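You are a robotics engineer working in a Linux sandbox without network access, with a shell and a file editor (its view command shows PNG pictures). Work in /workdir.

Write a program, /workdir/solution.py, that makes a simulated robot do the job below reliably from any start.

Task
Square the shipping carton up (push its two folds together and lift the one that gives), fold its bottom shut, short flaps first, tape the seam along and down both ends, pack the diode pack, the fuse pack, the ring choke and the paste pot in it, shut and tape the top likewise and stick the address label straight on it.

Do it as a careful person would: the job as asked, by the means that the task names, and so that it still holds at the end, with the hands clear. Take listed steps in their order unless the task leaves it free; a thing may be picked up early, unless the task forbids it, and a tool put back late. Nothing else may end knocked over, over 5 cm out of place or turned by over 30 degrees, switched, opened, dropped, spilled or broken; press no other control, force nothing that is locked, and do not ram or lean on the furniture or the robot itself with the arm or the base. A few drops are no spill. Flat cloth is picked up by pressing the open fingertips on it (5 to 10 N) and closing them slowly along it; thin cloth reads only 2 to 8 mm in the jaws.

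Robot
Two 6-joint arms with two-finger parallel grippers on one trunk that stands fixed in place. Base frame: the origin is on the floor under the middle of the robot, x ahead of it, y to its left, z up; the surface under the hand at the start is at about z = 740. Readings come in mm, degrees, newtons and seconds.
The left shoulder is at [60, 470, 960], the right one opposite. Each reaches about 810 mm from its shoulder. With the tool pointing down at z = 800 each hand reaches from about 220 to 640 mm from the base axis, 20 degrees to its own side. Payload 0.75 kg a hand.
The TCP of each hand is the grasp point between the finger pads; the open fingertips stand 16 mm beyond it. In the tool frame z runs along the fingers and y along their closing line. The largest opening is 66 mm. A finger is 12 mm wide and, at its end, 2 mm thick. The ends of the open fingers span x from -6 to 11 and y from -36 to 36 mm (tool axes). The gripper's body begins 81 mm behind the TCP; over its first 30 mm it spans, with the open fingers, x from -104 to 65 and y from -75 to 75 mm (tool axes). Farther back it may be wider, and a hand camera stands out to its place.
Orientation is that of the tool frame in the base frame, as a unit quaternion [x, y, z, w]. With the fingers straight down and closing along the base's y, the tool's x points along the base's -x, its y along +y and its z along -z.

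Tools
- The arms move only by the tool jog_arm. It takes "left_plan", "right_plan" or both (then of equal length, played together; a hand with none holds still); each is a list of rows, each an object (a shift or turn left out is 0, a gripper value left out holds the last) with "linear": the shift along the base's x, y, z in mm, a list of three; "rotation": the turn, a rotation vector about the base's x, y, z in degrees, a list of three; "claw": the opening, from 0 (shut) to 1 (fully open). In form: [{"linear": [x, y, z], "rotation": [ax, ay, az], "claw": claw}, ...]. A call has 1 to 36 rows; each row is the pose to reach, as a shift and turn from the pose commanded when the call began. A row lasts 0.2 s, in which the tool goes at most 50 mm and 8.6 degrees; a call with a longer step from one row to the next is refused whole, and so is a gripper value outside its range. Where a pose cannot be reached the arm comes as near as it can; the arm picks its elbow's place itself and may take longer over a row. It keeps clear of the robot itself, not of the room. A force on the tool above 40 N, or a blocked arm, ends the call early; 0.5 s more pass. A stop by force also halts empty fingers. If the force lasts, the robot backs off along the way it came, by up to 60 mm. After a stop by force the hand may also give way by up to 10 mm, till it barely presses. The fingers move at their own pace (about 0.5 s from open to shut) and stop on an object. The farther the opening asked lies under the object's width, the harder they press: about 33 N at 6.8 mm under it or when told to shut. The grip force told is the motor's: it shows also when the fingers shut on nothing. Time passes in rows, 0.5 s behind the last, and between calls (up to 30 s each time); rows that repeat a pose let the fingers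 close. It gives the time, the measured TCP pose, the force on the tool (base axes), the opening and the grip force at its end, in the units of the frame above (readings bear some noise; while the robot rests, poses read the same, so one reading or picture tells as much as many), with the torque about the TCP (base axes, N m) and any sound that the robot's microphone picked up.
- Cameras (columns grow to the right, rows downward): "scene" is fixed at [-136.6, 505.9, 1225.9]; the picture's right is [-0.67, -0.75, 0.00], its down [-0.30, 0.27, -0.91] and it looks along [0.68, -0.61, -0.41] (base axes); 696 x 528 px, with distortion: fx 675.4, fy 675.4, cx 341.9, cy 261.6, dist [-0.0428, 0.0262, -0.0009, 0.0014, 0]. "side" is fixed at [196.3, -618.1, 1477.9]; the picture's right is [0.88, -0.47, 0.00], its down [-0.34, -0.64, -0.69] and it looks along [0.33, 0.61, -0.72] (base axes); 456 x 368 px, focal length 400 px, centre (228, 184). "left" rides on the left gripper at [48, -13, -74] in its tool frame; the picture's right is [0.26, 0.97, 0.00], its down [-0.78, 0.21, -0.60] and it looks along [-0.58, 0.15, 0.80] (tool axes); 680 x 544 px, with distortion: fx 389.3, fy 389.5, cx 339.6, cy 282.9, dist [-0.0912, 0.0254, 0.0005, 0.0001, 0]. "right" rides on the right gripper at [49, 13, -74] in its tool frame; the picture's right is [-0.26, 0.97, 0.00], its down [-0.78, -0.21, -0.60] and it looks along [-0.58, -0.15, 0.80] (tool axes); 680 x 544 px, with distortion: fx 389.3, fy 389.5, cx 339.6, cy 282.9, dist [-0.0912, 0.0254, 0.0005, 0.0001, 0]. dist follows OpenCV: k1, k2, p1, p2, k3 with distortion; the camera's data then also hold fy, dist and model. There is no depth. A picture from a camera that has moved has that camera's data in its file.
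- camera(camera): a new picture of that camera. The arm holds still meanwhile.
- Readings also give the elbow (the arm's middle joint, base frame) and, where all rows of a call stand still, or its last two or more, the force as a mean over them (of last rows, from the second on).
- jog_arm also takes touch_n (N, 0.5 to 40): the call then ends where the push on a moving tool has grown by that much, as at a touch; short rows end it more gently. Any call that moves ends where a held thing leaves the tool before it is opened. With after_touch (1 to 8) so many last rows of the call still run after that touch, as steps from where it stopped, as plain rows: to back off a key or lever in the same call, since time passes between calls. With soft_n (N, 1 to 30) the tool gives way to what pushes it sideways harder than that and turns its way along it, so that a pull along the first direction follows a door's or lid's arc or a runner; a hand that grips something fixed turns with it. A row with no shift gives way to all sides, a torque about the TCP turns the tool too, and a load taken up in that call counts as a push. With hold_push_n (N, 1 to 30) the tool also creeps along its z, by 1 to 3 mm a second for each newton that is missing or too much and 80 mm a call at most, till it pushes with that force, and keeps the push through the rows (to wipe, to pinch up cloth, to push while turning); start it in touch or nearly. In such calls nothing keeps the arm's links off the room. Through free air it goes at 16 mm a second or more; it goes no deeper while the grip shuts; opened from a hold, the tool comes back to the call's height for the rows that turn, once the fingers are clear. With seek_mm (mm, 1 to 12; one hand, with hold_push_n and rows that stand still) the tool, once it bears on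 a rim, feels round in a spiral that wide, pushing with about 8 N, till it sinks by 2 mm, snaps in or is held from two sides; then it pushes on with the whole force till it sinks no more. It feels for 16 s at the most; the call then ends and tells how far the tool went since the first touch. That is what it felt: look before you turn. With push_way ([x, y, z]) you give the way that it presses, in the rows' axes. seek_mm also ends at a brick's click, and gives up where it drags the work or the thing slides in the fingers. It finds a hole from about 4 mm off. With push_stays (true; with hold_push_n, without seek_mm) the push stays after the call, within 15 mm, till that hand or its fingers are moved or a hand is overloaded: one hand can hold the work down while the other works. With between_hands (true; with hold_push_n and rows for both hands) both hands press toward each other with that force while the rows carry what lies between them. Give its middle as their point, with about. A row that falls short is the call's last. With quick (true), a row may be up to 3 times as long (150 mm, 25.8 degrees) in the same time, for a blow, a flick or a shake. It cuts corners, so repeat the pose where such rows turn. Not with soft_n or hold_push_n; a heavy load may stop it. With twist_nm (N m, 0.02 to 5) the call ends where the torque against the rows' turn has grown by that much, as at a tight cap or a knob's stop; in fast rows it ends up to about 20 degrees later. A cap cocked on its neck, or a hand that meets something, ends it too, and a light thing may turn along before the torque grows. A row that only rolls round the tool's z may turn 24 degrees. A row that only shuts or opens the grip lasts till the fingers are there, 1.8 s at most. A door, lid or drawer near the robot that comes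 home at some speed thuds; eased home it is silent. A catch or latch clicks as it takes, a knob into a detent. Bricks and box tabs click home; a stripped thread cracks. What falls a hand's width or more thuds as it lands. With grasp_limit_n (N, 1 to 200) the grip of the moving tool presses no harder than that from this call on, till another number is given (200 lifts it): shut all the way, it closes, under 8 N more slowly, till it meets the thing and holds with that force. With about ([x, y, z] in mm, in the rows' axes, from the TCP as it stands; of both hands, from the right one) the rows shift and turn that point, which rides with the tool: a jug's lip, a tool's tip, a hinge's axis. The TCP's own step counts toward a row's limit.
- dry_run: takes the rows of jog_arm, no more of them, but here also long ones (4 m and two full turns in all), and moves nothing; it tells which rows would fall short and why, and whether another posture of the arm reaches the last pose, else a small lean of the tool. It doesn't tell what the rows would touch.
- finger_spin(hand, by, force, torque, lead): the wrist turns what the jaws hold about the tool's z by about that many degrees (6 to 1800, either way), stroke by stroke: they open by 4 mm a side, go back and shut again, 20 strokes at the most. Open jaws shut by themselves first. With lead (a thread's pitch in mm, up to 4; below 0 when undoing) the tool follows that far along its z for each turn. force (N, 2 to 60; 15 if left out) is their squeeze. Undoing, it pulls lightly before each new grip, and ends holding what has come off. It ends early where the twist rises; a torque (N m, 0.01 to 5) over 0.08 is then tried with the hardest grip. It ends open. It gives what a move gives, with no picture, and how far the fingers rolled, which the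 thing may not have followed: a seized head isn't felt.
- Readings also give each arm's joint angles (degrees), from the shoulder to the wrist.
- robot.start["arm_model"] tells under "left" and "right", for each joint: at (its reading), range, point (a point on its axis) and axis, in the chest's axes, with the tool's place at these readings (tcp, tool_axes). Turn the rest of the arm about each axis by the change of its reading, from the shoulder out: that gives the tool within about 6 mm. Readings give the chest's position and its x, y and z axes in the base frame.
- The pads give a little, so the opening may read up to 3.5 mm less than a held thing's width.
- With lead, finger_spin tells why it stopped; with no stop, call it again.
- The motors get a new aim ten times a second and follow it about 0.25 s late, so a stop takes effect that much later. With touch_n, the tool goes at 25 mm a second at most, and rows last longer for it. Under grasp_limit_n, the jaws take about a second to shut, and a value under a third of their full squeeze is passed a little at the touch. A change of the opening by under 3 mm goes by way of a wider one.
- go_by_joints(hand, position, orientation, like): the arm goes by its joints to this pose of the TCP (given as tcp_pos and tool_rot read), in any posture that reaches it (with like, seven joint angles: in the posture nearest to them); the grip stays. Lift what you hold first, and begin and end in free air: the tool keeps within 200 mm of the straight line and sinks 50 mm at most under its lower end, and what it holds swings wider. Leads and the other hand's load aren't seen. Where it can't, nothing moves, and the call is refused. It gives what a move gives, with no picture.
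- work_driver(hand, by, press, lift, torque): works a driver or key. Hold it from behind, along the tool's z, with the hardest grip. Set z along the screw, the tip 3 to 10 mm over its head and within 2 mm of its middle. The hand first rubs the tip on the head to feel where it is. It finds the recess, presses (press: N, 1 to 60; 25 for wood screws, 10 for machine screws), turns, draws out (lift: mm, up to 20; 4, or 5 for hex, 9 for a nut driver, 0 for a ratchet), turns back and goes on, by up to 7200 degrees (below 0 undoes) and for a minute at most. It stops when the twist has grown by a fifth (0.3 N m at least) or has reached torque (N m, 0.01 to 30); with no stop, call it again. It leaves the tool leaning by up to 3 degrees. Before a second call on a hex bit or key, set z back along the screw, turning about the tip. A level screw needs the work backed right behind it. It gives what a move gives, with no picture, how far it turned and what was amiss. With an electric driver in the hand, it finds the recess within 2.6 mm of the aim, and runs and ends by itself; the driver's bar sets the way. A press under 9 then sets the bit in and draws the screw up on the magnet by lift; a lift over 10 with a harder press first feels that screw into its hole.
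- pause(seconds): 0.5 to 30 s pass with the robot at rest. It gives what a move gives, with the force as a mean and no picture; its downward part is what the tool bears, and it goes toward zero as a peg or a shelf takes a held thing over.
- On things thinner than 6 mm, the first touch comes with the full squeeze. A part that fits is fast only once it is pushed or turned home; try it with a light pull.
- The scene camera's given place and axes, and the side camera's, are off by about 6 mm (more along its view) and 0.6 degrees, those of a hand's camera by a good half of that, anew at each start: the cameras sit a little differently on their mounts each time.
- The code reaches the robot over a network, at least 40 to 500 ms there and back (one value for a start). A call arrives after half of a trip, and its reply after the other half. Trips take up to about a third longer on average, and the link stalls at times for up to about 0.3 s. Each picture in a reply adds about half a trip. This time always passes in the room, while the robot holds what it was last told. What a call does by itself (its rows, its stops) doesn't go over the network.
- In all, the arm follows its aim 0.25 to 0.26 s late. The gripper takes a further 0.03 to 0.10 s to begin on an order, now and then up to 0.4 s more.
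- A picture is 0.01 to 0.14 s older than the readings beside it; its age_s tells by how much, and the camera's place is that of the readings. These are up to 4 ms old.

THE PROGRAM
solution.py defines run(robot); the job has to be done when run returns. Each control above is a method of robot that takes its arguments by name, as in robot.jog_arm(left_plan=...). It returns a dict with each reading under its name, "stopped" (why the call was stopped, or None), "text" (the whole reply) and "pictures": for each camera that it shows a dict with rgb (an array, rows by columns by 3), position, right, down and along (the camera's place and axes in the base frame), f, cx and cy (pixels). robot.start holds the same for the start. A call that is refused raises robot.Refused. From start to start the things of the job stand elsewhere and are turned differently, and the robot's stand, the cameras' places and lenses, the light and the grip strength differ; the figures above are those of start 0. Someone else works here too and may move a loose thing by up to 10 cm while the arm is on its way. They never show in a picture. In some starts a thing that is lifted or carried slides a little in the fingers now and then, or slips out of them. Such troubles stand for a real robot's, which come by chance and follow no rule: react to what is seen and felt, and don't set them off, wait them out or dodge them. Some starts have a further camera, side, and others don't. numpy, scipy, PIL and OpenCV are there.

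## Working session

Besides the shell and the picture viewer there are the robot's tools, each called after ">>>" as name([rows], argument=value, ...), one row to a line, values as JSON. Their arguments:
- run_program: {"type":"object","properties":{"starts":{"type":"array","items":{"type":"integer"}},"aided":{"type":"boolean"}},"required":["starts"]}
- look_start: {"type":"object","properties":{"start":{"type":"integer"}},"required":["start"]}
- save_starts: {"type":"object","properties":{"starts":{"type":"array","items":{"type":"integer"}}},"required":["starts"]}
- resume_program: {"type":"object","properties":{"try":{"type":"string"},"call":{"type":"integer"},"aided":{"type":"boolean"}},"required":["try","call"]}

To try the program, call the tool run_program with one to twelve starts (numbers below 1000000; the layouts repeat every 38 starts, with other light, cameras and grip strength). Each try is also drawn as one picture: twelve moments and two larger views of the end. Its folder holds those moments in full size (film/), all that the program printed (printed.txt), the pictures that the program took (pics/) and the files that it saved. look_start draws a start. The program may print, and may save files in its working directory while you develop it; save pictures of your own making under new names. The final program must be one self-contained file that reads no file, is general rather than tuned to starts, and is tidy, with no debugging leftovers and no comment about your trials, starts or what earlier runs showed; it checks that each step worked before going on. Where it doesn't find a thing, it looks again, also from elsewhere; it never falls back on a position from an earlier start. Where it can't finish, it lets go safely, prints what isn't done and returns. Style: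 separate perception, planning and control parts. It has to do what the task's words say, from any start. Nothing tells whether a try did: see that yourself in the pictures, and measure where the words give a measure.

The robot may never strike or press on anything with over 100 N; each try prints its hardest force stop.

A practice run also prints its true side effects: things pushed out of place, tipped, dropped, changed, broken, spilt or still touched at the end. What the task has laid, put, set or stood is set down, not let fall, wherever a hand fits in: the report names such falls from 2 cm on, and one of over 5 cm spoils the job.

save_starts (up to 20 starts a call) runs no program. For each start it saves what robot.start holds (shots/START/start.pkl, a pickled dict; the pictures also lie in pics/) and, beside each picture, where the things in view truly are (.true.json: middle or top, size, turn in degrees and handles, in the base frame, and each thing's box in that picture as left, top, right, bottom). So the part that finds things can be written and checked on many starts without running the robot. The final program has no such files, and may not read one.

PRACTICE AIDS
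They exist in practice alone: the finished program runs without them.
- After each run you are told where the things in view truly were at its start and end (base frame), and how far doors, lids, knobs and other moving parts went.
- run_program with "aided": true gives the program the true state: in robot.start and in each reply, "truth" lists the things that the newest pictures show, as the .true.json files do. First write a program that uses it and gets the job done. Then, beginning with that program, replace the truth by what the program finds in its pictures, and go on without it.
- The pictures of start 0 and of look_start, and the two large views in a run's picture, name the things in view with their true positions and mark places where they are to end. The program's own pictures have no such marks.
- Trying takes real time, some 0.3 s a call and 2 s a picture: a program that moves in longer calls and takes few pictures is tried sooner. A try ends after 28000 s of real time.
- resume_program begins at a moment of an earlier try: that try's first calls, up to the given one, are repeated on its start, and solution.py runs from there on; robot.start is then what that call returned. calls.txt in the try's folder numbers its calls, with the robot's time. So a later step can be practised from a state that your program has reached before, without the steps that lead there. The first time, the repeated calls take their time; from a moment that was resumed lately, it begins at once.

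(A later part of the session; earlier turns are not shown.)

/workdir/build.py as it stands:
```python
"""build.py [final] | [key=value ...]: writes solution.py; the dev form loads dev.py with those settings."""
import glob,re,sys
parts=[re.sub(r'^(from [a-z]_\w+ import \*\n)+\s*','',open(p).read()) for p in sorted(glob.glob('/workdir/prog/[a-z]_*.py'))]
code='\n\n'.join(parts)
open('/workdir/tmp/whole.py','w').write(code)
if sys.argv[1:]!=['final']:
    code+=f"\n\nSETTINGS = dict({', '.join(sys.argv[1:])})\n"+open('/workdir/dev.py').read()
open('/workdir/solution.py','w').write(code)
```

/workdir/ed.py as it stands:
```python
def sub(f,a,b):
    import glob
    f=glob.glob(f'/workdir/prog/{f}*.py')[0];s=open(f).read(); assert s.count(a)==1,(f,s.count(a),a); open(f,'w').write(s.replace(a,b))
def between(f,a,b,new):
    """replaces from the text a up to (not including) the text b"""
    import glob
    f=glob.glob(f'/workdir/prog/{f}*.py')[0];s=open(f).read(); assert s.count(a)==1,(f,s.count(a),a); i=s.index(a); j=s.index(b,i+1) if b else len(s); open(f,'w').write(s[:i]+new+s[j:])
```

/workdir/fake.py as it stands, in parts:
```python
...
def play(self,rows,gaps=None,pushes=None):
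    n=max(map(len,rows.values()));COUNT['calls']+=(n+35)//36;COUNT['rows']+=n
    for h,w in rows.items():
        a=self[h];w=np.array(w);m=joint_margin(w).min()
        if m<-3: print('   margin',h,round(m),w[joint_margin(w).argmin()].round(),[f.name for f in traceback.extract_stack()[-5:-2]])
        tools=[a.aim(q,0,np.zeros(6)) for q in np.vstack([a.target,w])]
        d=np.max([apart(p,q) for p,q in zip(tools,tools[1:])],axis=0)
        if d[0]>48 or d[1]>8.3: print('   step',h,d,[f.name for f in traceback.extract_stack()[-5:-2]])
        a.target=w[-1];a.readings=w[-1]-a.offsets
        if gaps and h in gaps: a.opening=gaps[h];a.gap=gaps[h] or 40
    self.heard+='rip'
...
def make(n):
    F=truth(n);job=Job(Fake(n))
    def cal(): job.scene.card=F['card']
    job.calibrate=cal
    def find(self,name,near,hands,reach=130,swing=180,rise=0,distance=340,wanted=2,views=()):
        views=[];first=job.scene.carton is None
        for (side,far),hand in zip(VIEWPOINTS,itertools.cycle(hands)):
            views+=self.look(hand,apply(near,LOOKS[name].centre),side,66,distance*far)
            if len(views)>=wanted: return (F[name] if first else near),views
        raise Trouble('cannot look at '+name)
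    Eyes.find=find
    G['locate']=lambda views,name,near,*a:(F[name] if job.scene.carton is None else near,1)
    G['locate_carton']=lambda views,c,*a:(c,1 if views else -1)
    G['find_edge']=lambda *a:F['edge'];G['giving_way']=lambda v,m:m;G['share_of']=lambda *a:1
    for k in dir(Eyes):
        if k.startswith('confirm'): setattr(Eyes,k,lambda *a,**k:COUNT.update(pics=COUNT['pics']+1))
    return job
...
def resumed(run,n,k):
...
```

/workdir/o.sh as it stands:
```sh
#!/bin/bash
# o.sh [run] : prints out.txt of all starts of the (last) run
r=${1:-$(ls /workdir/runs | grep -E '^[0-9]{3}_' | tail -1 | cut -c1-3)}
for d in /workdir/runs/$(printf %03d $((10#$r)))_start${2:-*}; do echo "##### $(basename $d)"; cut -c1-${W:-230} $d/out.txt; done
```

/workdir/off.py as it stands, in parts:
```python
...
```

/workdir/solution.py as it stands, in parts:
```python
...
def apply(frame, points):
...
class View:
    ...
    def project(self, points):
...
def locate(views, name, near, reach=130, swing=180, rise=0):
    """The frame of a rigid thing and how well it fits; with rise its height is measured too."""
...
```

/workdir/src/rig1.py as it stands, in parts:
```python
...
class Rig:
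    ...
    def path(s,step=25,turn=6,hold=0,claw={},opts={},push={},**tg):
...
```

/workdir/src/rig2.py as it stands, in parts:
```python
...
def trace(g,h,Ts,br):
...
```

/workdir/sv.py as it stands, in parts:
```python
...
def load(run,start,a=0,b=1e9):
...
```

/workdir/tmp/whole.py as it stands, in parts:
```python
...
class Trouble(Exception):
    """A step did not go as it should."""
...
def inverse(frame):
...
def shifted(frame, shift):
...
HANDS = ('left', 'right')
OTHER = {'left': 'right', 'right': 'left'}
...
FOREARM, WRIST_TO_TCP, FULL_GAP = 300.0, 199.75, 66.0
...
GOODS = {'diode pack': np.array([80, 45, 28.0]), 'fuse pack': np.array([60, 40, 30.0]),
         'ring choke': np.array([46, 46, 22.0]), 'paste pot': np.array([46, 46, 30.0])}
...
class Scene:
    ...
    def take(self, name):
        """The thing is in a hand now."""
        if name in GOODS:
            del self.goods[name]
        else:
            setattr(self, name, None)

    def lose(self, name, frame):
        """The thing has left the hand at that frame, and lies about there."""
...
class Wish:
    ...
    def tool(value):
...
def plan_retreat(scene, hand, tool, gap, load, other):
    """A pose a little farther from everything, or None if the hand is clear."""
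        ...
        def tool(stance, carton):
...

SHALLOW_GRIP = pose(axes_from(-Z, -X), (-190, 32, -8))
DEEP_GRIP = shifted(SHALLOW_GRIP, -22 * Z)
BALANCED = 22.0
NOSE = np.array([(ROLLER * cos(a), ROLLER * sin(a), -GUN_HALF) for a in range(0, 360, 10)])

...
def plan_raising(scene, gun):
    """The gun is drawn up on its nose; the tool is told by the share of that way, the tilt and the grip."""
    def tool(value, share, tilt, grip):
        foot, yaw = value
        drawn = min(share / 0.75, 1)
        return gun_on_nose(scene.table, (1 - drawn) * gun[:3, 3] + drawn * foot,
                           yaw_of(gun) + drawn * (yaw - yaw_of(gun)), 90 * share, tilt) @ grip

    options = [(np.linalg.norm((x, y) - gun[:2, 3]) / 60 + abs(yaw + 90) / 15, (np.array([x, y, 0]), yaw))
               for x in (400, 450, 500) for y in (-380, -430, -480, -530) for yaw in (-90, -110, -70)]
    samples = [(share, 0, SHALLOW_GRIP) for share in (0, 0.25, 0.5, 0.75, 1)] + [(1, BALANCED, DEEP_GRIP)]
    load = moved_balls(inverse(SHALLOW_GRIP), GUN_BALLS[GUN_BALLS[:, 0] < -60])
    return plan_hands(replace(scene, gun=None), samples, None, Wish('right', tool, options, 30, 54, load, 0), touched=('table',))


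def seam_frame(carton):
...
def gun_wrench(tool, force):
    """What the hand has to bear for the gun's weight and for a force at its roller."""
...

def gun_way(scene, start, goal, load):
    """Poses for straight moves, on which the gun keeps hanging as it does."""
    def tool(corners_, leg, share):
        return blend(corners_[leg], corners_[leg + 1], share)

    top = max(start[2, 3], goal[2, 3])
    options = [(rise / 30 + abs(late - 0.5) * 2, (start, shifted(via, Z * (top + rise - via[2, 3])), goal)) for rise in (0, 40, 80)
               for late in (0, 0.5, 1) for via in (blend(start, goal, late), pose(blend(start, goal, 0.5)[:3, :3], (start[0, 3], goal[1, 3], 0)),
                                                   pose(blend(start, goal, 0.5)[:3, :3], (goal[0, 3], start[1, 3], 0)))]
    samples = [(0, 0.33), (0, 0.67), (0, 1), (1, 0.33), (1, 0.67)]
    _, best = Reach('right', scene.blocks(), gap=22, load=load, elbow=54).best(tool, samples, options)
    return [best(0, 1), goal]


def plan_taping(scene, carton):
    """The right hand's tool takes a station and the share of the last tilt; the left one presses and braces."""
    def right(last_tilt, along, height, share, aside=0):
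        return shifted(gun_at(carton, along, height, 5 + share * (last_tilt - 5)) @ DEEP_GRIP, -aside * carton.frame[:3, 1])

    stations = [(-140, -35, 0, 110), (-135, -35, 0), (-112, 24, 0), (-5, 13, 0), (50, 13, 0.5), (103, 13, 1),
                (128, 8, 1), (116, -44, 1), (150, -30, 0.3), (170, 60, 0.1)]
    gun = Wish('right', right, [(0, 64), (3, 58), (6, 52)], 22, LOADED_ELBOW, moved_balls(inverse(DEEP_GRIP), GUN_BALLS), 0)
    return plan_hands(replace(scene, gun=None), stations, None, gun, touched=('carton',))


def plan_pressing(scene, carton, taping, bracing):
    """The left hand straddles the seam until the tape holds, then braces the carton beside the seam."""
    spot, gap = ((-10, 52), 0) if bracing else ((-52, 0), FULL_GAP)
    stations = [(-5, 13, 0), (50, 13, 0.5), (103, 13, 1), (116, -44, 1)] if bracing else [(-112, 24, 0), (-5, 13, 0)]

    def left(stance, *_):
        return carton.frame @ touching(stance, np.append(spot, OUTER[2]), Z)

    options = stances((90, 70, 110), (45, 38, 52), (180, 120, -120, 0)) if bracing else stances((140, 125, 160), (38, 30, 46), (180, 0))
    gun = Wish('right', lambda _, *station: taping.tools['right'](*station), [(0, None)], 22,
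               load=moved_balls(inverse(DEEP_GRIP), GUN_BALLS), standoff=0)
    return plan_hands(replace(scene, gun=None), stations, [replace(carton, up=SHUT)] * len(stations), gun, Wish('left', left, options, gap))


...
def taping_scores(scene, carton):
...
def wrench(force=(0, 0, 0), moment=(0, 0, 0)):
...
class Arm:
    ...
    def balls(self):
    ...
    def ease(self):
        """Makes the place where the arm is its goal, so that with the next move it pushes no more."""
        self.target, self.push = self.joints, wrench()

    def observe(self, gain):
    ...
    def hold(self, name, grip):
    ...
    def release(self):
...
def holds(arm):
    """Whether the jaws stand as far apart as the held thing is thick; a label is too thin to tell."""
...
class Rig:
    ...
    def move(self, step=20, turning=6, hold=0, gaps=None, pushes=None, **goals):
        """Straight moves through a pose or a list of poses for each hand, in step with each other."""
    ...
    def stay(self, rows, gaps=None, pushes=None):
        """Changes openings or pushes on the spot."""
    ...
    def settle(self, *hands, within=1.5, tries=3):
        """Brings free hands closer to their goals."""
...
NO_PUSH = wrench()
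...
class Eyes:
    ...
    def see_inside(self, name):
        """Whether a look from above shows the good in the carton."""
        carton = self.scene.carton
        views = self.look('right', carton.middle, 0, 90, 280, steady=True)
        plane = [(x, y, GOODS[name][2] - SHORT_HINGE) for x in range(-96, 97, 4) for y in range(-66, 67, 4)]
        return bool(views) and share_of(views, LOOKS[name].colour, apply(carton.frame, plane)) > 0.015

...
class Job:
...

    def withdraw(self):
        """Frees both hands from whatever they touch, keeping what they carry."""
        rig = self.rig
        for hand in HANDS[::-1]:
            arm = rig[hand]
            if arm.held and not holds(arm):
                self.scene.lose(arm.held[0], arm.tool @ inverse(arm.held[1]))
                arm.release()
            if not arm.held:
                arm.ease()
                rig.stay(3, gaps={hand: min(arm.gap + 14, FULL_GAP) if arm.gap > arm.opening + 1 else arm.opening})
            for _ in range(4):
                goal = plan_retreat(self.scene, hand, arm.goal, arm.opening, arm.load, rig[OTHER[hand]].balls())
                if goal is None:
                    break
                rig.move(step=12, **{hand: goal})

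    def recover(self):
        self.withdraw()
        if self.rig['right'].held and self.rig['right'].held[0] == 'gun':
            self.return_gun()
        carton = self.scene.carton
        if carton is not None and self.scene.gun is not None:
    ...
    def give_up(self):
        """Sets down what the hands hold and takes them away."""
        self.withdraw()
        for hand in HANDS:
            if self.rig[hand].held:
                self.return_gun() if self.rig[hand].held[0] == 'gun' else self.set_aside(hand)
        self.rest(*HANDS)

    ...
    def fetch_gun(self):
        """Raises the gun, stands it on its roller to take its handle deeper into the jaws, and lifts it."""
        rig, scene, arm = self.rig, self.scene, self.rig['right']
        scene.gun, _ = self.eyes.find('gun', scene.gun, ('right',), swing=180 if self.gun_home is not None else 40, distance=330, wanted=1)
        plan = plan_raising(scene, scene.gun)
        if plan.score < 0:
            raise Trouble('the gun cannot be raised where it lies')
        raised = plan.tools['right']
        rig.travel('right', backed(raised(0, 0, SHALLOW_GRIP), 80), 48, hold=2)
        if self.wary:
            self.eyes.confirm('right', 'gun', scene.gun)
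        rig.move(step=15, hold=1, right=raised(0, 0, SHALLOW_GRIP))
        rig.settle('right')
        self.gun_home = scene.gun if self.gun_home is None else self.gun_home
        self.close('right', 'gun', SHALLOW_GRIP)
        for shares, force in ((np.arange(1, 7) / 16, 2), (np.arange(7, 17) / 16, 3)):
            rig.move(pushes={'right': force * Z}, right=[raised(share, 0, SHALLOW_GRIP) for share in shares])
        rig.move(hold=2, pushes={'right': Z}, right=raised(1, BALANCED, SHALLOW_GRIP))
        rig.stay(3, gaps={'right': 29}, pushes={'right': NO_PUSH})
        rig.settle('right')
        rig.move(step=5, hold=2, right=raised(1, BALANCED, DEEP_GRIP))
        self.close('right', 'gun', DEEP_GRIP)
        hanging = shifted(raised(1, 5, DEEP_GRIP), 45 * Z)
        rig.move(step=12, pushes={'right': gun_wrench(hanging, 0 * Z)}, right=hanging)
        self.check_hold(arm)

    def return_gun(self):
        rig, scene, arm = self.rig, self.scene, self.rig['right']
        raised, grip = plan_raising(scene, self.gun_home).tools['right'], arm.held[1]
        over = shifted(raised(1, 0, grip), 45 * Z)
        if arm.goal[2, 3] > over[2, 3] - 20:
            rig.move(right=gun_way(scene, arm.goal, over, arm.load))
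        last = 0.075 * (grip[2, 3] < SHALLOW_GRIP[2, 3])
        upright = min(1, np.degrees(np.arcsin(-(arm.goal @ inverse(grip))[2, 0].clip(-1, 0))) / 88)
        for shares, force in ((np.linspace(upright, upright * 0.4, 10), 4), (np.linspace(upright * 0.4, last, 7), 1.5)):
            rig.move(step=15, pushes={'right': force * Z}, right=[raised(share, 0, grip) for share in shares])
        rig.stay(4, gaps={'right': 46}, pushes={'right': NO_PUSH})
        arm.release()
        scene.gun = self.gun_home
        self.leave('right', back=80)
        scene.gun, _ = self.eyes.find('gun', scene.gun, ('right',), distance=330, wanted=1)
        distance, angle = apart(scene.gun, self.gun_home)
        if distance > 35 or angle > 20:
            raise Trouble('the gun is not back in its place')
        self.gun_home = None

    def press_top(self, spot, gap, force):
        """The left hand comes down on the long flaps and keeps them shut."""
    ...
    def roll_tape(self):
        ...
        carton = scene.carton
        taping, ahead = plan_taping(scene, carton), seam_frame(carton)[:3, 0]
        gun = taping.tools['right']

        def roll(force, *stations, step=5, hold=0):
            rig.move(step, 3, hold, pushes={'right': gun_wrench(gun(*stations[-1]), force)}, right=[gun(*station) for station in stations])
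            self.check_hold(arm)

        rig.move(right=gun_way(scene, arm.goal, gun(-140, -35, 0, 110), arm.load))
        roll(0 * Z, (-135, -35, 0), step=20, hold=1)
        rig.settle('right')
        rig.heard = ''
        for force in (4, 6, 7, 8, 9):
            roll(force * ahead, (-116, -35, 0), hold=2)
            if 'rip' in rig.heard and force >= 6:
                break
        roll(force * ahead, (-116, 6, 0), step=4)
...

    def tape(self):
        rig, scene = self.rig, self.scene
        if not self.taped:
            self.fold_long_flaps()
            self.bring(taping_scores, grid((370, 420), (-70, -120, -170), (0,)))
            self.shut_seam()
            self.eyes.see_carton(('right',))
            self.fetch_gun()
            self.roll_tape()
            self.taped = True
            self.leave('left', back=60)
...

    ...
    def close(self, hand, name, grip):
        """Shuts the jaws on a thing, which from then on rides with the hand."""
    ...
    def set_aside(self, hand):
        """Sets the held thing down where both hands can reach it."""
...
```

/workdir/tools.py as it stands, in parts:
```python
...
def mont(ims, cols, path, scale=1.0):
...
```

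View /workdir/tmp/b.png

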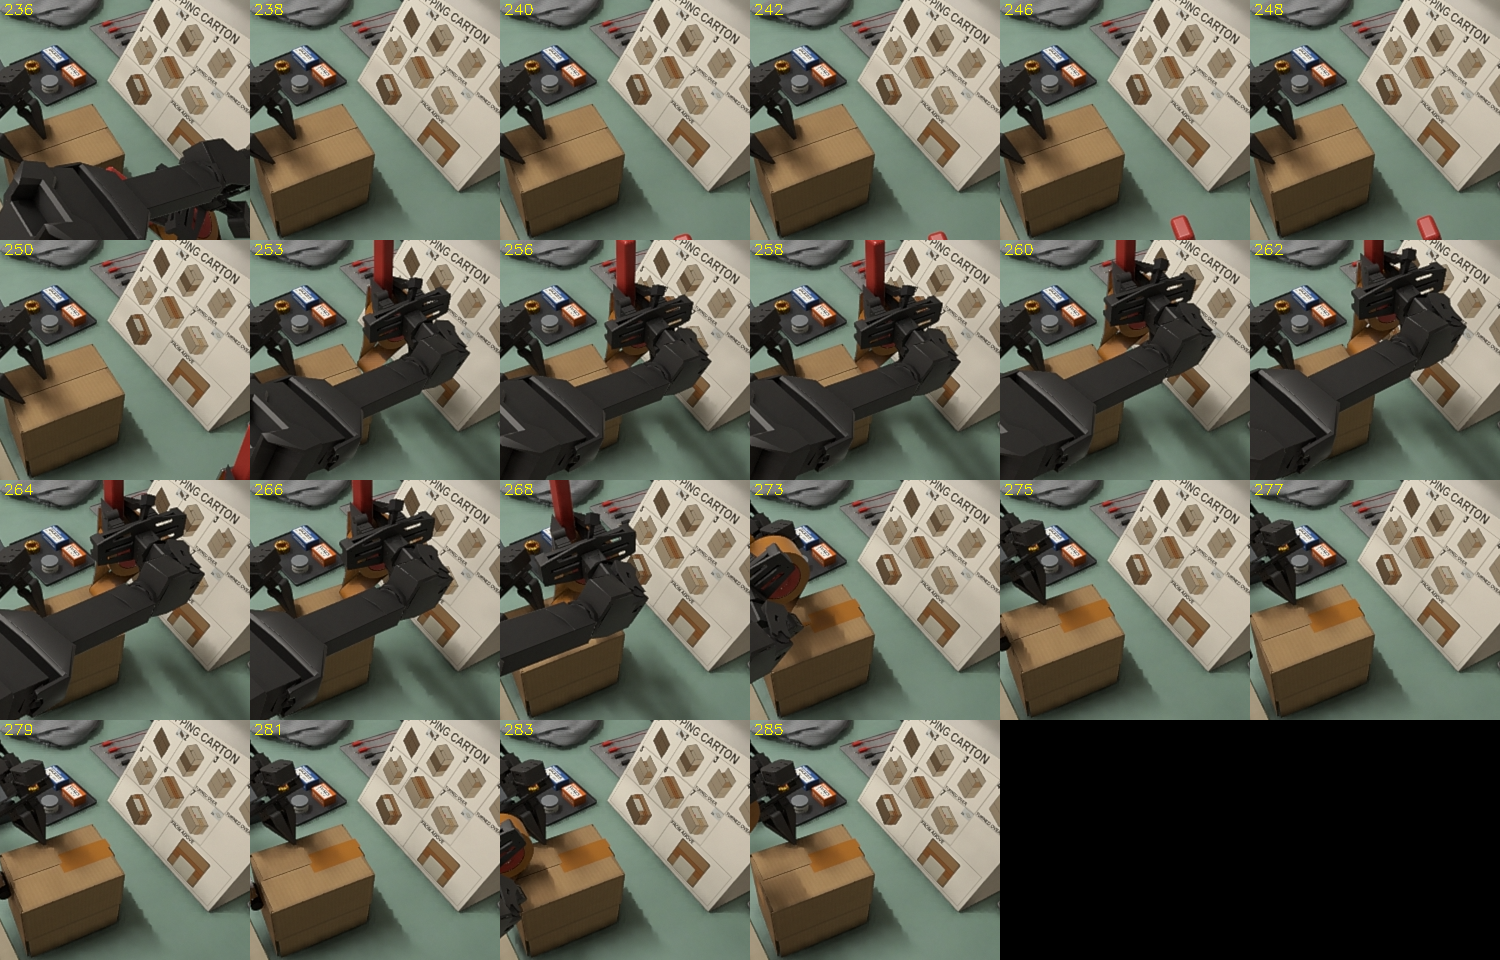

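View /workdir/tmp/a.png

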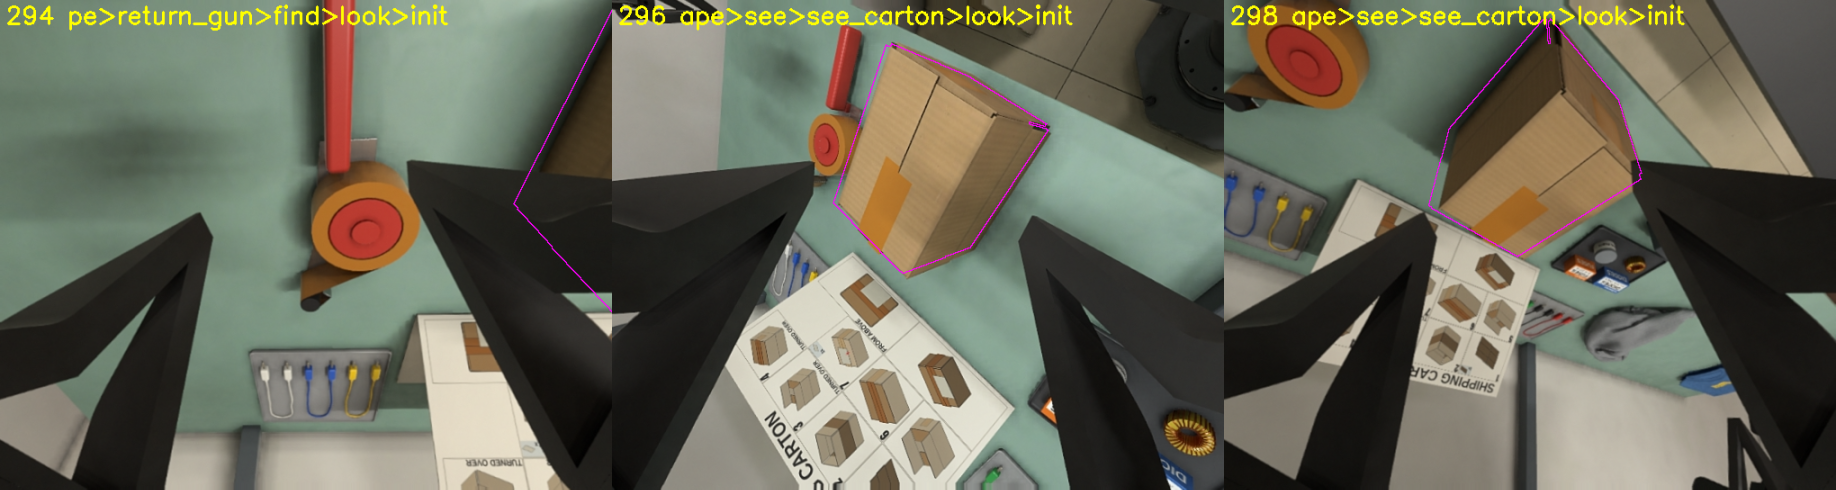

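```bash
cd /workdir && grep -n "H=\|H =" src/steps.py runs/044_start0/solution.py runs/043_start0/solution.py | cut -c1-220; python - <<'E'
from sv import *
V=[v for v in load(56,0) if 'gun' in v.tag]
ims=[]
for v in V:
    fr,q=locate([v],'gun',v.scene.gun,60,40); print(v.n,q,fr[:3,3])
    for z in (-27,):
        xs=np.arange(-310,30,0.5); ys=np.arange(130,-40,-0.5)
        P=np.dstack([*np.meshgrid(xs,ys),np.full((len(ys),len(xs)),z)])
        im=cv2.remap(v.rgb,v.project(apply(fr,P)).astype(np.float32),None,cv2.INTER_LINEAR)
        for x in range(-300,21,20): cv2.line(im,(int((x+310)*2),0),(int((x+310)*2),12),(255,255,0)); cv2.putText(im,str(x),(int((x+310)*2)-14,24),0,.33,(255,255,0))
        for x in (-190,-180): cv2.line(im,(int((x+310)*2),100),(int((x+310)*2),300),(0,0,255))
        ims.append(im)
mont(ims,2,'tmp/a.png',1)
E
cat runs/043_start0/solution.py | cut -c1-240; cut -c1-200 runs/043_start0/out.txt
```

```text
src/steps.py:40:H=pose(frame([0,0,-1],[0,1,0]),[-190,32,-8])
src/steps.py:42:    def __init__(t,g,dflt,H=H,az=180,top=49):
src/steps.py:43:        t.g=g;t.H=H;g.watch=('red tape gun',);t.B=B=bframe(g,dflt);g.w['gun']=[];g.held['right']=gun_balls(H);g.gapc['right']=22
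runs/044_start0/solution.py:16:    g.path(right=P[0],claw=dict(right=0),hold=4);g.rep('shut','right');g.pic('right');t.H=H2;g.held['right']=gun_balls(H2)
226 0.875576 [ 627.4 -465.7  766.8]
228 0.7936361 [ 628.1 -465.9  766.8]
294 0.93224525 [ 616.4 -465.6  766.8]
import sys; sys.path.insert(0,'/workdir/src')
from steps import *
def job(g):
    t=Tape(g,(411,-124,-4));G=t.G;t.rep('')
    g.path(right=[G(115,15,68),G(128,8,66),G(128,-14,64)],step=4,push=dict(right=t.W(t.X*0,64)));t.rep('out');g.pic('scene')
    for f in(0,2,4,6):
        g.path(right=G(116,-14,64),step=3,hold=1,push=dict(right=t.W(-t.X*f,64)));t.rep(f)
    for z in(-24,-34,-44):
        g.path(right=G(116,z,64),step=3);t.rep(z)
    g.pic('scene')
    for a in(55,46,38,30,22):
        g.path(right=G(116,-44,a),turn=3,push=dict(right=t.W(-t.X*2,a)));t.rep(f'tau{a}');g.pic('scene')
        if g.r and 'snap' in g.last['text']: break
    g.path(right=G(150,-30,a),push=dict(right=t.W(t.X*0,a)));g.path(right=G(170,60,10));t.rep('away');g.pic('scene')
run=session(job,(42,224))
224 [ 411.  -119.5  858. ]
224  hand [102.   2.   8.] 70 slip [7. 4. 1.] F [1. 2. 6.] Mz 0.45 21.6 ([404.0, -195.0, 856.0], -4.0) 90.3 90.3
225 out hand [127.   4. -18.] 64 slip [8. 3. 1.] F [-2.  1.  2.] Mz -0.39 21.7 ([404.0, -195.0, 856.0], -4.0) 90.3 90.3
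227 0 hand [118.   0. -16.] 64 slip [8. 3. 1.] F [-4. -5. -0.] Mz -0.5 21.7 ([404.0, -195.0, 856.0], -4.0) 90.3 90.3
228 2 hand [116.   1. -17.] 64 slip [8. 3. 2.] F [-3. -3. -1.] Mz -0.66 21.7 ([404.0, -195.0, 856.0], -4.0) 90.3 90.3
229 4 hand [115.   0. -16.] 65 slip [8. 2. 3.] F [-7. -4.  1.] Mz -0.81 21.7 ([405.0, -195.0, 856.0], -4.0) 90.3 90.3
230 !! ['heard: rip']
230 6 hand [112.   2. -15.] 65 slip [8. 1. 3.] F [-4. -0. -2.] Mz -0.85 21.9 ([406.0, -195.0, 856.0], -4.0) 90.3 90.3
231 -24 hand [111.   4. -25.] 65 slip [ 8. -0.  3.] F [-4.  1.  4.] Mz -0.82 22.1 ([407.0, -195.0, 856.0], -3.0) 90.3 90.3
232 !! ['heard: rip']
232 -34 hand [110.   4. -34.] 66 slip [ 8. -0.  4.] F [-6.  3.  3.] Mz -0.86 22.1 ([407.0, -195.0, 856.0], -3.0) 90.3 90.3
233 -44 hand [110.   4. -43.] 66 slip [8. 0. 4.] F [-5.  3.  3.] Mz -0.87 22.1 ([407.0, -195.0, 856.0], -3.0) 90.3 90.3
235 tau55 hand [108.   4. -42.] 57 slip [ 8. -0.  4.] F [ -1.   1. -15.] Mz -0.43 22.1 ([407.0, -195.0, 856.0], -3.0) 90.3 90.3
237 tau46 hand [106.   4. -40.] 48 slip [ 7. -1.  4.] F [ -1.   2. -14.] Mz -0.38 22.1 ([407.0, -195.0, 856.0], -3.0) 90.3 90.3
239 tau38 hand [107.   3. -42.] 40 slip [ 8. -1.  4.] F [ -0.   1. -13.] Mz -0.43 22.1 ([407.0, -195.0, 856.0], -3.0) 90.3 90.3
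241 tau30 hand [110.   1. -45.] 32 slip [ 7. -1.  5.] F [-8. -4. -0.] Mz -0.4 22.1 ([407.0, -195.0, 856.0], -3.0) 90.3 90.3
243 tau22 hand [116.  -3. -44.] 24 slip [ 7. -1.  5.] F [-10.  -3.   2.] Mz -0.45 22.1 ([407.0, -195.0, 856.0], -3.0) 90.3 90.3
246 !! ['heard: snap']
246 away hand [166.  -0.  58.] 11 slip [ 8. -0.  2.] F [  1.   1. -10.] Mz -0.21 21.7 ([407.0, -195.0, 856.0], -3.0) 90.3 90.2
```

View /workdir/tmp/a.png

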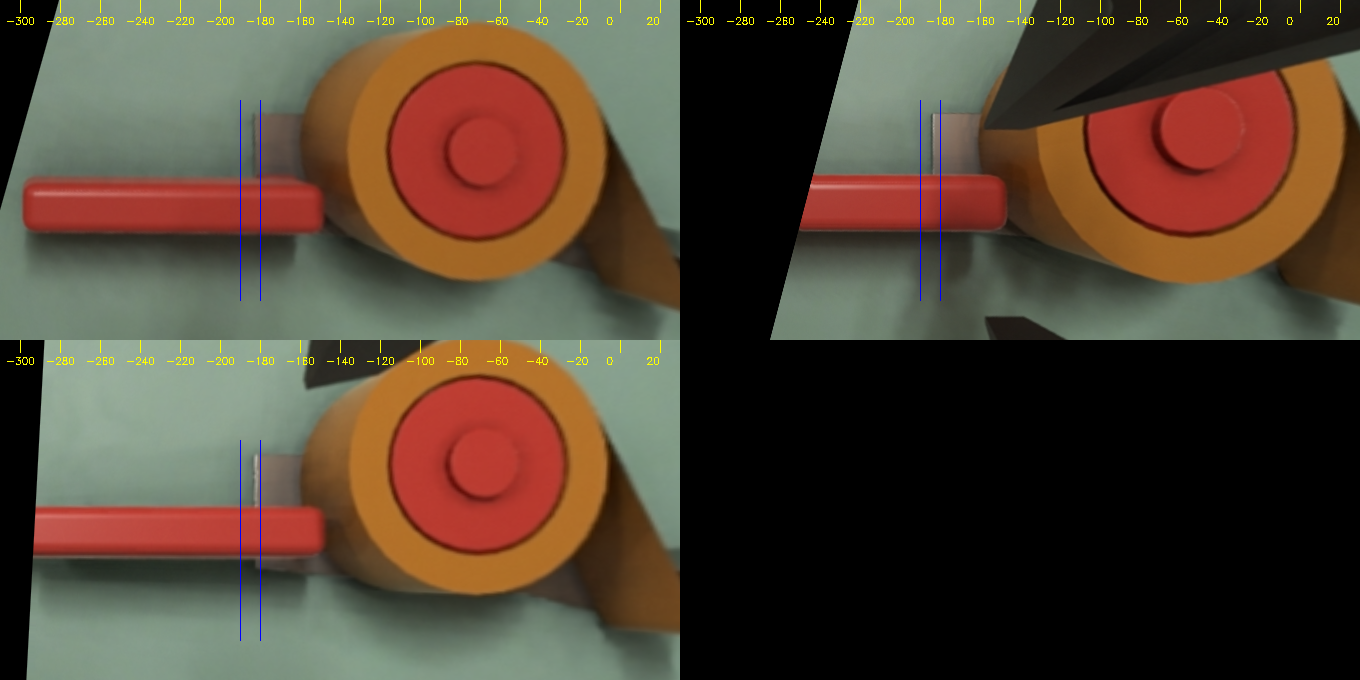

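```bash
cd /workdir && python - <<'E'
from ed import *
sub('d_s',"(-190, 32, -8)","(-199, 32, -8)")
sub('d_s',"        drawn = min(share / 0.75, 1)\n","        drawn = np.interp(share, (0.07, 0.75), (0, 1))\n")
sub('d_s',"def gun_way(",'''def roller_force(tool, moment, way):
    """How hard the roller presses that way, told by the moment about the fingers, which reads truest."""
    idle, loaded = (gun_wrench(tool, force)[3:] @ tool[:3, 2] for force in (0 * way, way))
    return (-moment @ tool[:3, 2] - idle) / (loaded - idle)


def gun_way(''')
sub('d_s',"""(-5, 13, 0), (50, 13, 0.5), (103, 13, 1),
                (128, 8, 1), (116, -44, 1),""","""(-5, 13, 0), (94, 13, 0.1), (118, 20, 1),
                (131, 8, 1), (116, -46, 1),""")
sub('d_s',"[(-5, 13, 0), (50, 13, 0.5), (103, 13, 1), (116, -44, 1)] if bracing","[(-5, 13, 0), (45, 13, 0.05), (94, 13, 0.1), (116, -46, 1)] if bracing")
between('f_',"        rig.move(hold=2, pushes={'right': Z}, right=raised(1, BALANCED","        hanging = shifted",'''        rig.move(hold=2, pushes={'right': Z}, right=raised(1, BALANCED, SHALLOW_GRIP))
        for gap in (32, 40, 36):
            rig.stay(3, gaps={'right': gap}, pushes={'right': NO_PUSH})
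            rig.move(step=5, hold=2, right=raised(1, BALANCED, DEEP_GRIP))
            rig.settle('right', tries=1)
            self.close('right', 'gun', DEEP_GRIP)
            if arm.gap < 19.5:
                break
        else:
            arm.hold('gun', shifted(SHALLOW_GRIP, -8 * Z))
            raise Trouble('the handle does not go deep into the jaws')
''')
sub('f_',"last = 0.075 * (grip[2, 3] < SHALLOW_GRIP[2, 3])","last = (SHALLOW_GRIP - grip)[2, 3] / 340")
between('f_',"        rig.move(right=gun_way(scene, arm.goal, gun(-140","    def tape(self):",'''        def press(way, *station):
            """Returns the push that makes the roller bear on an end wall hard enough for the tape."""
            push = 5.0
            for _ in range(5):
                roll(push * way, station, step=3, hold=2)
                lack = 6.4 - roller_force(arm.tool, arm.moment, way)
                if lack < 0.5:
                    break
                push += min(lack, 3)
            return push * way

        def lay(force, station):
            """Rolls on to the station; tells whether the tape was heard to unwind."""
            heard = len(rig.heard)
            roll(force, station, step=4)
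            if 'snap' in rig.heard:
                raise Trouble('the tape tore')
            return 'rip' in rig.heard[heard:]

        def lay_top(*spots):
            for along, share in spots:
                if not lay(-12 * Z, (along, 13, share)):
                    roll(-16 * Z, (along, 13, share), hold=2)

        rig.move(right=gun_way(scene, arm.goal, gun(-140, -35, 0, 110), arm.load))
        roll(0 * Z, (-135, -35, 0), step=20, hold=1)
        rig.settle('right')
        rig.heard = ''
        if not lay(press(ahead, -116, -35, 0), (-116, 4, 0)):
            raise Trouble('the tape does not take on the far end')
        roll(0 * Z, (-112, 26, 0), step=3)
        roll(0 * Z, (-92, 24, 0), step=3)
        roll(-12 * Z, (-92, 13, 0), step=3, hold=1)
        lay_top((-50, 0), (-5, 0))
        rig.move(step=10, pushes={'left': NO_PUSH}, left=[rig['left'].goal] + [shifted(rig['left'].goal, 50 * Z + 10 * ahead)])
        self.press_top(plan_pressing(scene, carton, taping, True).tools['left'](), 0, 20)
        lay_top((45, 0.05), (94, 0.1))
        roll(0 * Z, (100, 23, 0.1), step=3)
        roll(0 * Z, (118, 22, 1), (131, 9, 1), (131, -12, 1), step=6)
        if not lay(press(-ahead, 116, -12, 1), (116, -46, 1)):
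            raise Trouble('the tape does not take on the near end')
        roll(-2 * ahead, (116, -46, 0.3))
        roll(0 * Z, (150, -30, 0.3), (170, 60, 0.1), step=15)

''')
between('f_',"    def withdraw(self):","        carton = self.scene.carton\n        if carton is not None and",'''    def withdraw(self):
        """Frees the hands from whatever they touch. The gun is put back while the left hand still holds the carton."""
        rig = self.rig
        for hand in HANDS[::-1]:
            arm = rig[hand]
            if arm.held and not holds(arm):
                self.scene.lose(arm.held[0], arm.tool @ inverse(arm.held[1]))
                arm.release()
            arm.ease()
            if not arm.held:
                rig.stay(3, gaps={hand: min(arm.gap + 14, FULL_GAP) if arm.gap > arm.opening + 1 else arm.opening})
            for _ in range(4):
                goal = plan_retreat(self.scene, hand, arm.goal, arm.opening, arm.load, rig[OTHER[hand]].balls())
                if goal is None:
                    break
                rig.move(step=12, **{hand: goal})
            if arm.held and arm.held[0] == 'gun':
                self.return_gun()

    def recover(self):
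        self.withdraw()
''')
sub('e_',"""        self.target, self.push = self.joints, wrench()
""","""        with_gun = self.held and self.held[0] == 'gun'
        self.target, self.push = self.joints, gun_wrench(self.tool, 0 * Z) if with_gun else wrench()
""")
sub('f_',"""                self.return_gun() if self.rig[hand].held[0] == 'gun' else self.set_aside(hand)
""","""                self.set_aside(hand)
""")
sub('b_',"        if name in GOODS:\n            del self.goods[name]\n","        if name in GOODS:\n            self.goods.pop(name, None)\n")
E
python build.py final; cat > tmp/t1.py <<'E'
import sys; sys.path.insert(0,'/workdir')
from fake import *
job=resumed(54,0,7); sc=job.scene; c=sc.carton
print(list(taping_scores(sc,c)))
gun=plan_taping(sc,c).tools['right'];ah=seam_frame(c)[:3,0]
for st,w,m in (((-116,-35,0),ah,-.83),((116,-44,1),-ah,.84),((116,-44,1),-ah,.31),((-116,-35,0),ah,.1)):
    t=gun(*st); print(roller_force(t,m*t[:3,2],w))
E
python tmp/t1.py; sed -i "s/a.gap=gaps\[h\] or 40/a.gap=gaps[h] or (16 if a.held and a.held[0]=='gun' else 40)/" fake.py;  sed -i "s/    G\['find_edge'\]=/    G['roller_force']=lambda *a:6.4;G['find_edge']=/" fake.py
python build.py "resume=(54,7)" once=1 until=9 "snap=('lay_top','carry>move')" "cams=('scene',)"
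```

```text
[np.float64(11.6568307023243), np.float64(18.923862648763503), np.float64(15.924446967498913), np.float64(15.189150381117358)]
4.643729459973296
3.2292713584611783
-0.767969107834918
0.017594043098327957
```

>>> resume_program(try="054_start0", call=213, aided=true)

```text
start 0: the program ran to its end; ended at 622 s after 31 calls; force stops 0; side effects: parcel back bottom is still touched; parcel front bottom is still touched; parcel gun is still touched; picture: runs/057_start0/film.png
truly, at the start (base frame, mm): shipping carton middle [476.0, -103.0, 742.0], turned -80.0 degrees; diode pack middle [593.0, 246.0, 759.0], turned -83.0 degrees; shipping carton inside top [437.0, -110.0, 813.0], turned -80.0 degrees; fuse pack middle [604.0, 150.0, 760.0], turned -83.0 degrees; ring choke middle [517.0, 240.0, 756.0], turned -83.0 degrees; paste pot middle [528.0, 146.0, 760.0], turned -83.0 degrees; address label middle [344.0, 214.0, 815.0], turned -93.0 degrees; label feeder middle [370.0, 213.0, 777.0], turned -93.0 degrees; shipping carton left bottom flap middle [395.0, -87.0, 748.0], turned to 0.0 degrees (shut 90.0, open 0.0); shipping carton front bottom flap middle [396.0, -117.0, 742.0], turned to 0.0 degrees (shut 90.0, open 0.0); shipping carton left wall middle [471.0, -74.0, 748.0], turned to 2.0 degrees (shut 90.0, open 0.0); shipping carton back bottom flap middle [419.0, -255.0, 751.0], turned to 0.0 degrees (shut 90.0, open 0.0); goods tray middle [560.0, 200.0, 746.0], turned -83.0 degrees; shipping carton left top flap middle [548.0, -61.0, 748.0], turned to 0.0 degrees (shut 90.0, open 0.0); shipping carton right bottom flap middle [428.0, -284.0, 744.0], turned to -0.0 degrees (shut 90.0, open 0.0); shipping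 carton back wall middle [499.0, -241.0, 751.0], turned to 178.0 degrees (shut 90.0, open 0.0)
truly, at the end (base frame, mm): shipping carton middle [399.0, -241.0, 856.0], turned -3.0 degrees; diode pack middle [593.0, 246.0, 759.0], turned -83.0 degrees; shipping carton inside top [403.0, -169.0, 896.0], turned -3.0 degrees; fuse pack middle [604.0, 150.0, 760.0], turned -83.0 degrees; ring choke middle [517.0, 240.0, 756.0], turned -83.0 degrees; paste pot middle [528.0, 146.0, 760.0], turned -83.0 degrees; address label middle [344.0, 214.0, 815.0], turned -93.0 degrees; shipping carton left bottom flap middle [340.0, -167.0, 898.0], turned to 90.0 degrees (shut 90.0, open 0.0); shipping carton back bottom flap middle [411.0, -133.0, 902.0], turned to 90.3 degrees (shut 90.0, open 0.0); shipping carton front bottom flap middle [401.0, -205.0, 902.0], turned to 90.3 degrees (shut 90.0, open 0.0); shipping carton left wall middle [304.0, -163.0, 856.0], turned to 87.2 degrees (shut 90.0, open 0.0); red tape gun middle [483.0, -492.0, 903.0], turned -26.0 degrees; shipping carton back wall middle [413.0, -98.0, 856.0], turned to 92.8 degrees (shut 90.0, open 0.0); shipping carton right bottom flap middle [472.0, -171.0, 898.0], turned to 90.0 degrees (shut 90.0, open 0.0); shipping carton left top flap middle [304.0, -163.0, 779.0], turned to 0.0 degrees (shut 90.0, open 0.0); shipping carton back top flap middle [413.0, -98.0, 775.0], turned to 1.0 degrees (shut 90.0, open 0.0)
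truly, parts that move: shipping carton left bottom flap turns from 90 (shut) to 0 (open) degrees: 0 at the start, 0 to 90 on the way, 90 at the end; shipping carton front bottom flap turns from 90 (shut) to 0 (open) degrees: 0 at the start, 0 to 90.3 on the way, 90.3 at the end; shipping carton left wall turns from 90 (shut) to 0 (open) degrees: 2 at the start, 2 to 87.3 on the way, 87.2 at the end; shipping carton back bottom flap turns from 90 (shut) to 0 (open) degrees: 0 at the start, 0 to 90.3 on the way, 90.3 at the end; shipping carton left top flap turns from 90 (shut) to 0 (open) degrees: 0 at the start, 0 to 0 on the way, 0 at the end; shipping carton right bottom flap turns from 90 (shut) to 0 (open) degrees: -0 at the start, -0 to 90 on the way, 90 at the end; shipping carton back wall turns from 90 (shut) to 0 (open) degrees: 178 at the start, 92.7 to 178 on the way, 92.8 at the end; shipping carton back top flap turns from 90 (shut) to 0 (open) degrees: 1.9 at the start, 1 to 1.9 on the way, 1 at the end
```

```bash
cd /workdir && ./o.sh; cut -c1-250 runs/057_start0/trace.txt | tail -n +16 | sed -e 's/tape>//; s/roll_tape>//; s/>move//; s/c\[ 399 -24.  856\]y-3t90//; s/gun:[^i]*t\([0-9]*\) in/t\1 /'
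```

```text
##### 057_start0
== 7 taping the bottom call 213 t558 real 0
223   see mine[ 409 -232  856]y-3 sk90 up[90 90 90 90] -> mine[ 406 -232  856]y-2 sk90 up[90 90 90 90] | true  c[ 399 -241  856]y-3t90
244 FAILED ("Trouble('the handle does not go deep into the jaws')", ['tape', 'fetch_gun'])
== end call 244 t622 real 115 cpu 3
233 t600 fetch_gun |r [467 -340 862] e[1 0 -1] F[-11 -1 -2] g21    t36 tool[-57   6  -7] M-0.01
234 t606 fetch_gun |r [529 -496 952] e[1 -1 -2] F[-8 5 0] g21    t93 tool[-57  12 -15] M0.13
235 t607 fetch_gun |r [456 -467 951] e[1 2 -1] F[8 -5 -8] g21    t92 tool[-54  13 -15] M0.12
236 t609 fetch_gun>stay |r [455 -467 952] e[0 2 0] F[1 0 -3] g32    t90 tool[-57  15  -8] M-0.01
237 t611 fetch_gun |r [463 -448 951] e[0 0 -1] F[5 -4 -6] g32    t86 tool[-56  16 -16] M0.01
238 t613 fetch_gun>close>stay |r [463 -448 952] e[0 1 0] F[4 -2 0] g22    t85 tool[-55  13 -17] M0.14
239 t614 fetch_gun>stay |r [463 -448 952] e[0 1 0] F[4 -2 -3] g40    t86 tool[-58  18 -17] M0.03
240 t616 fetch_gun |r [463 -448 952] e[0 1 0] F[4 -2 -3] g40    t86 tool[-58  18 -17] M0.02
241 t618 fetch_gun>close>stay |r [463 -447 952] e[0 1 0] F[4 -4 0] g22    t86 tool[-56  13 -18] M0.07
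242 t619 fetch_gun>stay |r [463 -447 952] e[0 1 0] F[4 -3 -6] g36    t86 tool[-58  18 -19] M-0.01
243 t620 fetch_gun |r [463 -447 952] e[0 1 0] F[5 -4 -5] g36    t86 tool[-58  18 -19] M0.05
244 t622 fetch_gun>close>stay |r [463 -447 953] e[0 1 1] F[4 -4 0] g22    t86 tool[-56  13 -19] M0.04
```

```bash
cd /workdir && python - <<'E'
from ed import *
sub('d_s',"BALANCED = 22.0\n","BALANCED = (21, 32)    # between these tilts the gun balances on its roller\n")
sub('d_s',"+ [(1, BALANCED, DEEP_GRIP)]","+ [(1, BALANCED[1], DEEP_GRIP)]")
between('f_',"        rig.move(hold=2, pushes={'right': Z}, right=raised(1, BALANCED","            if arm.gap < 19.5",'''        rig.move(hold=2, pushes={'right': Z}, right=raised(1, BALANCED[0], SHALLOW_GRIP))
        for tilts in (BALANCED, BALANCED[::-1], BALANCED):
            rig.stay(3, gaps={'right': 33}, pushes={'right': NO_PUSH})
            rig.move(step=4, hold=2, right=[raised(1, tilt, DEEP_GRIP) for tilt in tilts])
            self.close('right', 'gun', DEEP_GRIP)
''')
E
python build.py "resume=(54,7)" once=1 until=9 "snap=('lay_top','carry>move')" "cams=('scene',)"
```

```text
(no output)
```

>>> resume_program(try="054_start0", call=213, aided=true)

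```text
start 0: the program ran to its end; ended at 622 s after 29 calls; force stops 0; side effects: parcel back bottom is still touched; parcel front bottom is still touched; parcel gun is still touched; picture: runs/058_start0/film.png
truly, at the start (base frame, mm): shipping carton middle [476.0, -103.0, 742.0], turned -80.0 degrees; diode pack middle [593.0, 246.0, 759.0], turned -83.0 degrees; shipping carton inside top [437.0, -110.0, 813.0], turned -80.0 degrees; fuse pack middle [604.0, 150.0, 760.0], turned -83.0 degrees; ring choke middle [517.0, 240.0, 756.0], turned -83.0 degrees; paste pot middle [528.0, 146.0, 760.0], turned -83.0 degrees; address label middle [344.0, 214.0, 815.0], turned -93.0 degrees; label feeder middle [370.0, 213.0, 777.0], turned -93.0 degrees; shipping carton left bottom flap middle [395.0, -87.0, 748.0], turned to 0.0 degrees (shut 90.0, open 0.0); shipping carton front bottom flap middle [396.0, -117.0, 742.0], turned to 0.0 degrees (shut 90.0, open 0.0); shipping carton left wall middle [471.0, -74.0, 748.0], turned to 2.0 degrees (shut 90.0, open 0.0); shipping carton back bottom flap middle [419.0, -255.0, 751.0], turned to 0.0 degrees (shut 90.0, open 0.0); goods tray middle [560.0, 200.0, 746.0], turned -83.0 degrees; shipping carton left top flap middle [548.0, -61.0, 748.0], turned to 0.0 degrees (shut 90.0, open 0.0); shipping carton right bottom flap middle [428.0, -284.0, 744.0], turned to -0.0 degrees (shut 90.0, open 0.0); shipping carton back wall middle [499.0, -241.0, 751.0], turned to 178.0 degrees (shut 90.0, open 0.0)
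truly, at the end (base frame, mm): shipping carton middle [399.0, -241.0, 856.0], turned -3.0 degrees; diode pack middle [593.0, 246.0, 759.0], turned -83.0 degrees; shipping carton inside top [403.0, -169.0, 896.0], turned -3.0 degrees; fuse pack middle [604.0, 150.0, 760.0], turned -83.0 degrees; ring choke middle [517.0, 240.0, 756.0], turned -83.0 degrees; paste pot middle [528.0, 146.0, 760.0], turned -83.0 degrees; address label middle [344.0, 214.0, 815.0], turned -93.0 degrees; shipping carton left bottom flap middle [340.0, -167.0, 898.0], turned to 89.7 degrees (shut 90.0, open 0.0); shipping carton back bottom flap middle [411.0, -133.0, 902.0], turned to 89.6 degrees (shut 90.0, open 0.0); shipping carton front bottom flap middle [401.0, -205.0, 902.0], turned to 89.8 degrees (shut 90.0, open 0.0); shipping carton left wall middle [305.0, -164.0, 856.0], turned to 87.2 degrees (shut 90.0, open 0.0); red tape gun middle [461.0, -477.0, 884.0], turned 164.0 degrees; shipping carton back wall middle [413.0, -98.0, 856.0], turned to 92.8 degrees (shut 90.0, open 0.0); shipping carton right bottom flap middle [472.0, -171.0, 898.0], turned to 89.7 degrees (shut 90.0, open 0.0); shipping carton left top flap middle [305.0, -164.0, 779.0], turned to 0.0 degrees (shut 90.0, open 0.0); shipping carton back top flap middle [413.0, -98.0, 775.0], turned to 1.1 degrees (shut 90.0, open 0.0)
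truly, parts that move: shipping carton left bottom flap turns from 90 (shut) to 0 (open) degrees: 0 at the start, 0 to 90 on the way, 89.7 at the end; shipping carton front bottom flap turns from 90 (shut) to 0 (open) degrees: 0 at the start, 0 to 90.3 on the way, 89.8 at the end; shipping carton left wall turns from 90 (shut) to 0 (open) degrees: 2 at the start, 2 to 87.3 on the way, 87.2 at the end; shipping carton back bottom flap turns from 90 (shut) to 0 (open) degrees: 0 at the start, 0 to 90.3 on the way, 89.6 at the end; shipping carton left top flap turns from 90 (shut) to 0 (open) degrees: 0 at the start, 0 to 0 on the way, 0 at the end; shipping carton right bottom flap turns from 90 (shut) to 0 (open) degrees: -0 at the start, -0 to 90 on the way, 89.7 at the end; shipping carton back wall turns from 90 (shut) to 0 (open) degrees: 178 at the start, 92.7 to 178 on the way, 92.8 at the end; shipping carton back top flap turns from 90 (shut) to 0 (open) degrees: 1.9 at the start, 1.1 to 1.9 on the way, 1.1 at the end
```

```bash
cd /workdir && cat > t.sh <<'E'
#!/bin/bash
# t.sh run start first last : compact trace
awk -v a=$3 -v b=$4 '$1>=a && $1<=b' /workdir/runs/$(printf %03d $1)_start$2/trace.txt | grep -v "${5:-NOTHING}" | sed -E 's/^([0-9]+) t[0-9]+ [a-z_]+>/\1 /; s/roll_tape>//; s/>move//; s/_w>//; s/gun:[^i]*t([0-9]+) in/t\1 /; s/\[ +/[/g; s/ +/ /g' | cut -c1-230
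E
chmod +x t.sh; ./o.sh; ./t.sh 58 0 234 400 'settle\|look'
```

```text
##### 058_start0
== 7 taping the bottom call 213 t558 real 0
225   see mine[ 409 -232  856]y-3 sk90 up[90 90 90 90] -> mine[ 406 -232  856]y-2 sk90 up[90 90 90 90] | true  c[ 399 -241  856]y-3t90
242 !! ['stopped in row 13 (right hand): the held thing left the tool; the commanded pose is now the measured one']
242 FAILED ("Stopped('stopped in row 13 (right hand): the held thing left the tool; the commanded pose is now the measured one')", ['tape', 'fetch_gun', 'move', 'play', 'play'])
== end call 242 t622 real 117 cpu 4
234 fetch_gun>close>stay |r [427 -492 747] e[2 -2 2] F[3 0 0] g22 c[399 -241 856]y-3t90 t0 tool[-43 13 -6] M-0.05
235 fetch_gun |r [468 -342 864] e[3 -1 0] F[-12 -1 -1] g22 c[399 -241 856]y-3t90 t36 tool[-54 7 -4] M0.09
236 fetch_gun |r [532 -496 954] e[4 0 -1] F[-8 5 -1] g22 c[399 -241 856]y-3t90 t94 tool[-54 13 -14] M0.12
237 fetch_gun |r [461 -469 950] e[2 2 -2] F[8 -4 -11] g22 c[399 -241 856]y-3t90 t93 tool[-52 13 -13] M0.22
238 fetch_gun>stay |r [460 -469 953] e[2 1 0] F[4 -2 -1] g33 c[399 -241 856]y-3t90 t89 tool[-62 -20 -11] M0.11
239 fetch_gun |r [437 -441 957] e[6 -4 16] F[2 -2 15] g36 c[399 -241 856]y-3t90 t90 tool[-59 -21 -10] M0.75
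240 fetch_gun>close>stay |r [435 -440 957] e[4 -3 15] F[2 -2 17] g34 c[399 -241 856]y-3t90 t90 tool[-59 -20 -10] M1.06
241 fetch_gun>stay |r [435 -440 955] e[4 -3 14] F[2 -2 15] g36 c[399 -241 856]y-3t90 t90 tool[-57 -21 -10] M0.71
242 fetch_gun |r [467 -450 953] e[0 0 0] F[3 -1 -3] g34 c[399 -241 856]y-3t90 t89 tool[-63 -19 -11] M0.10
```

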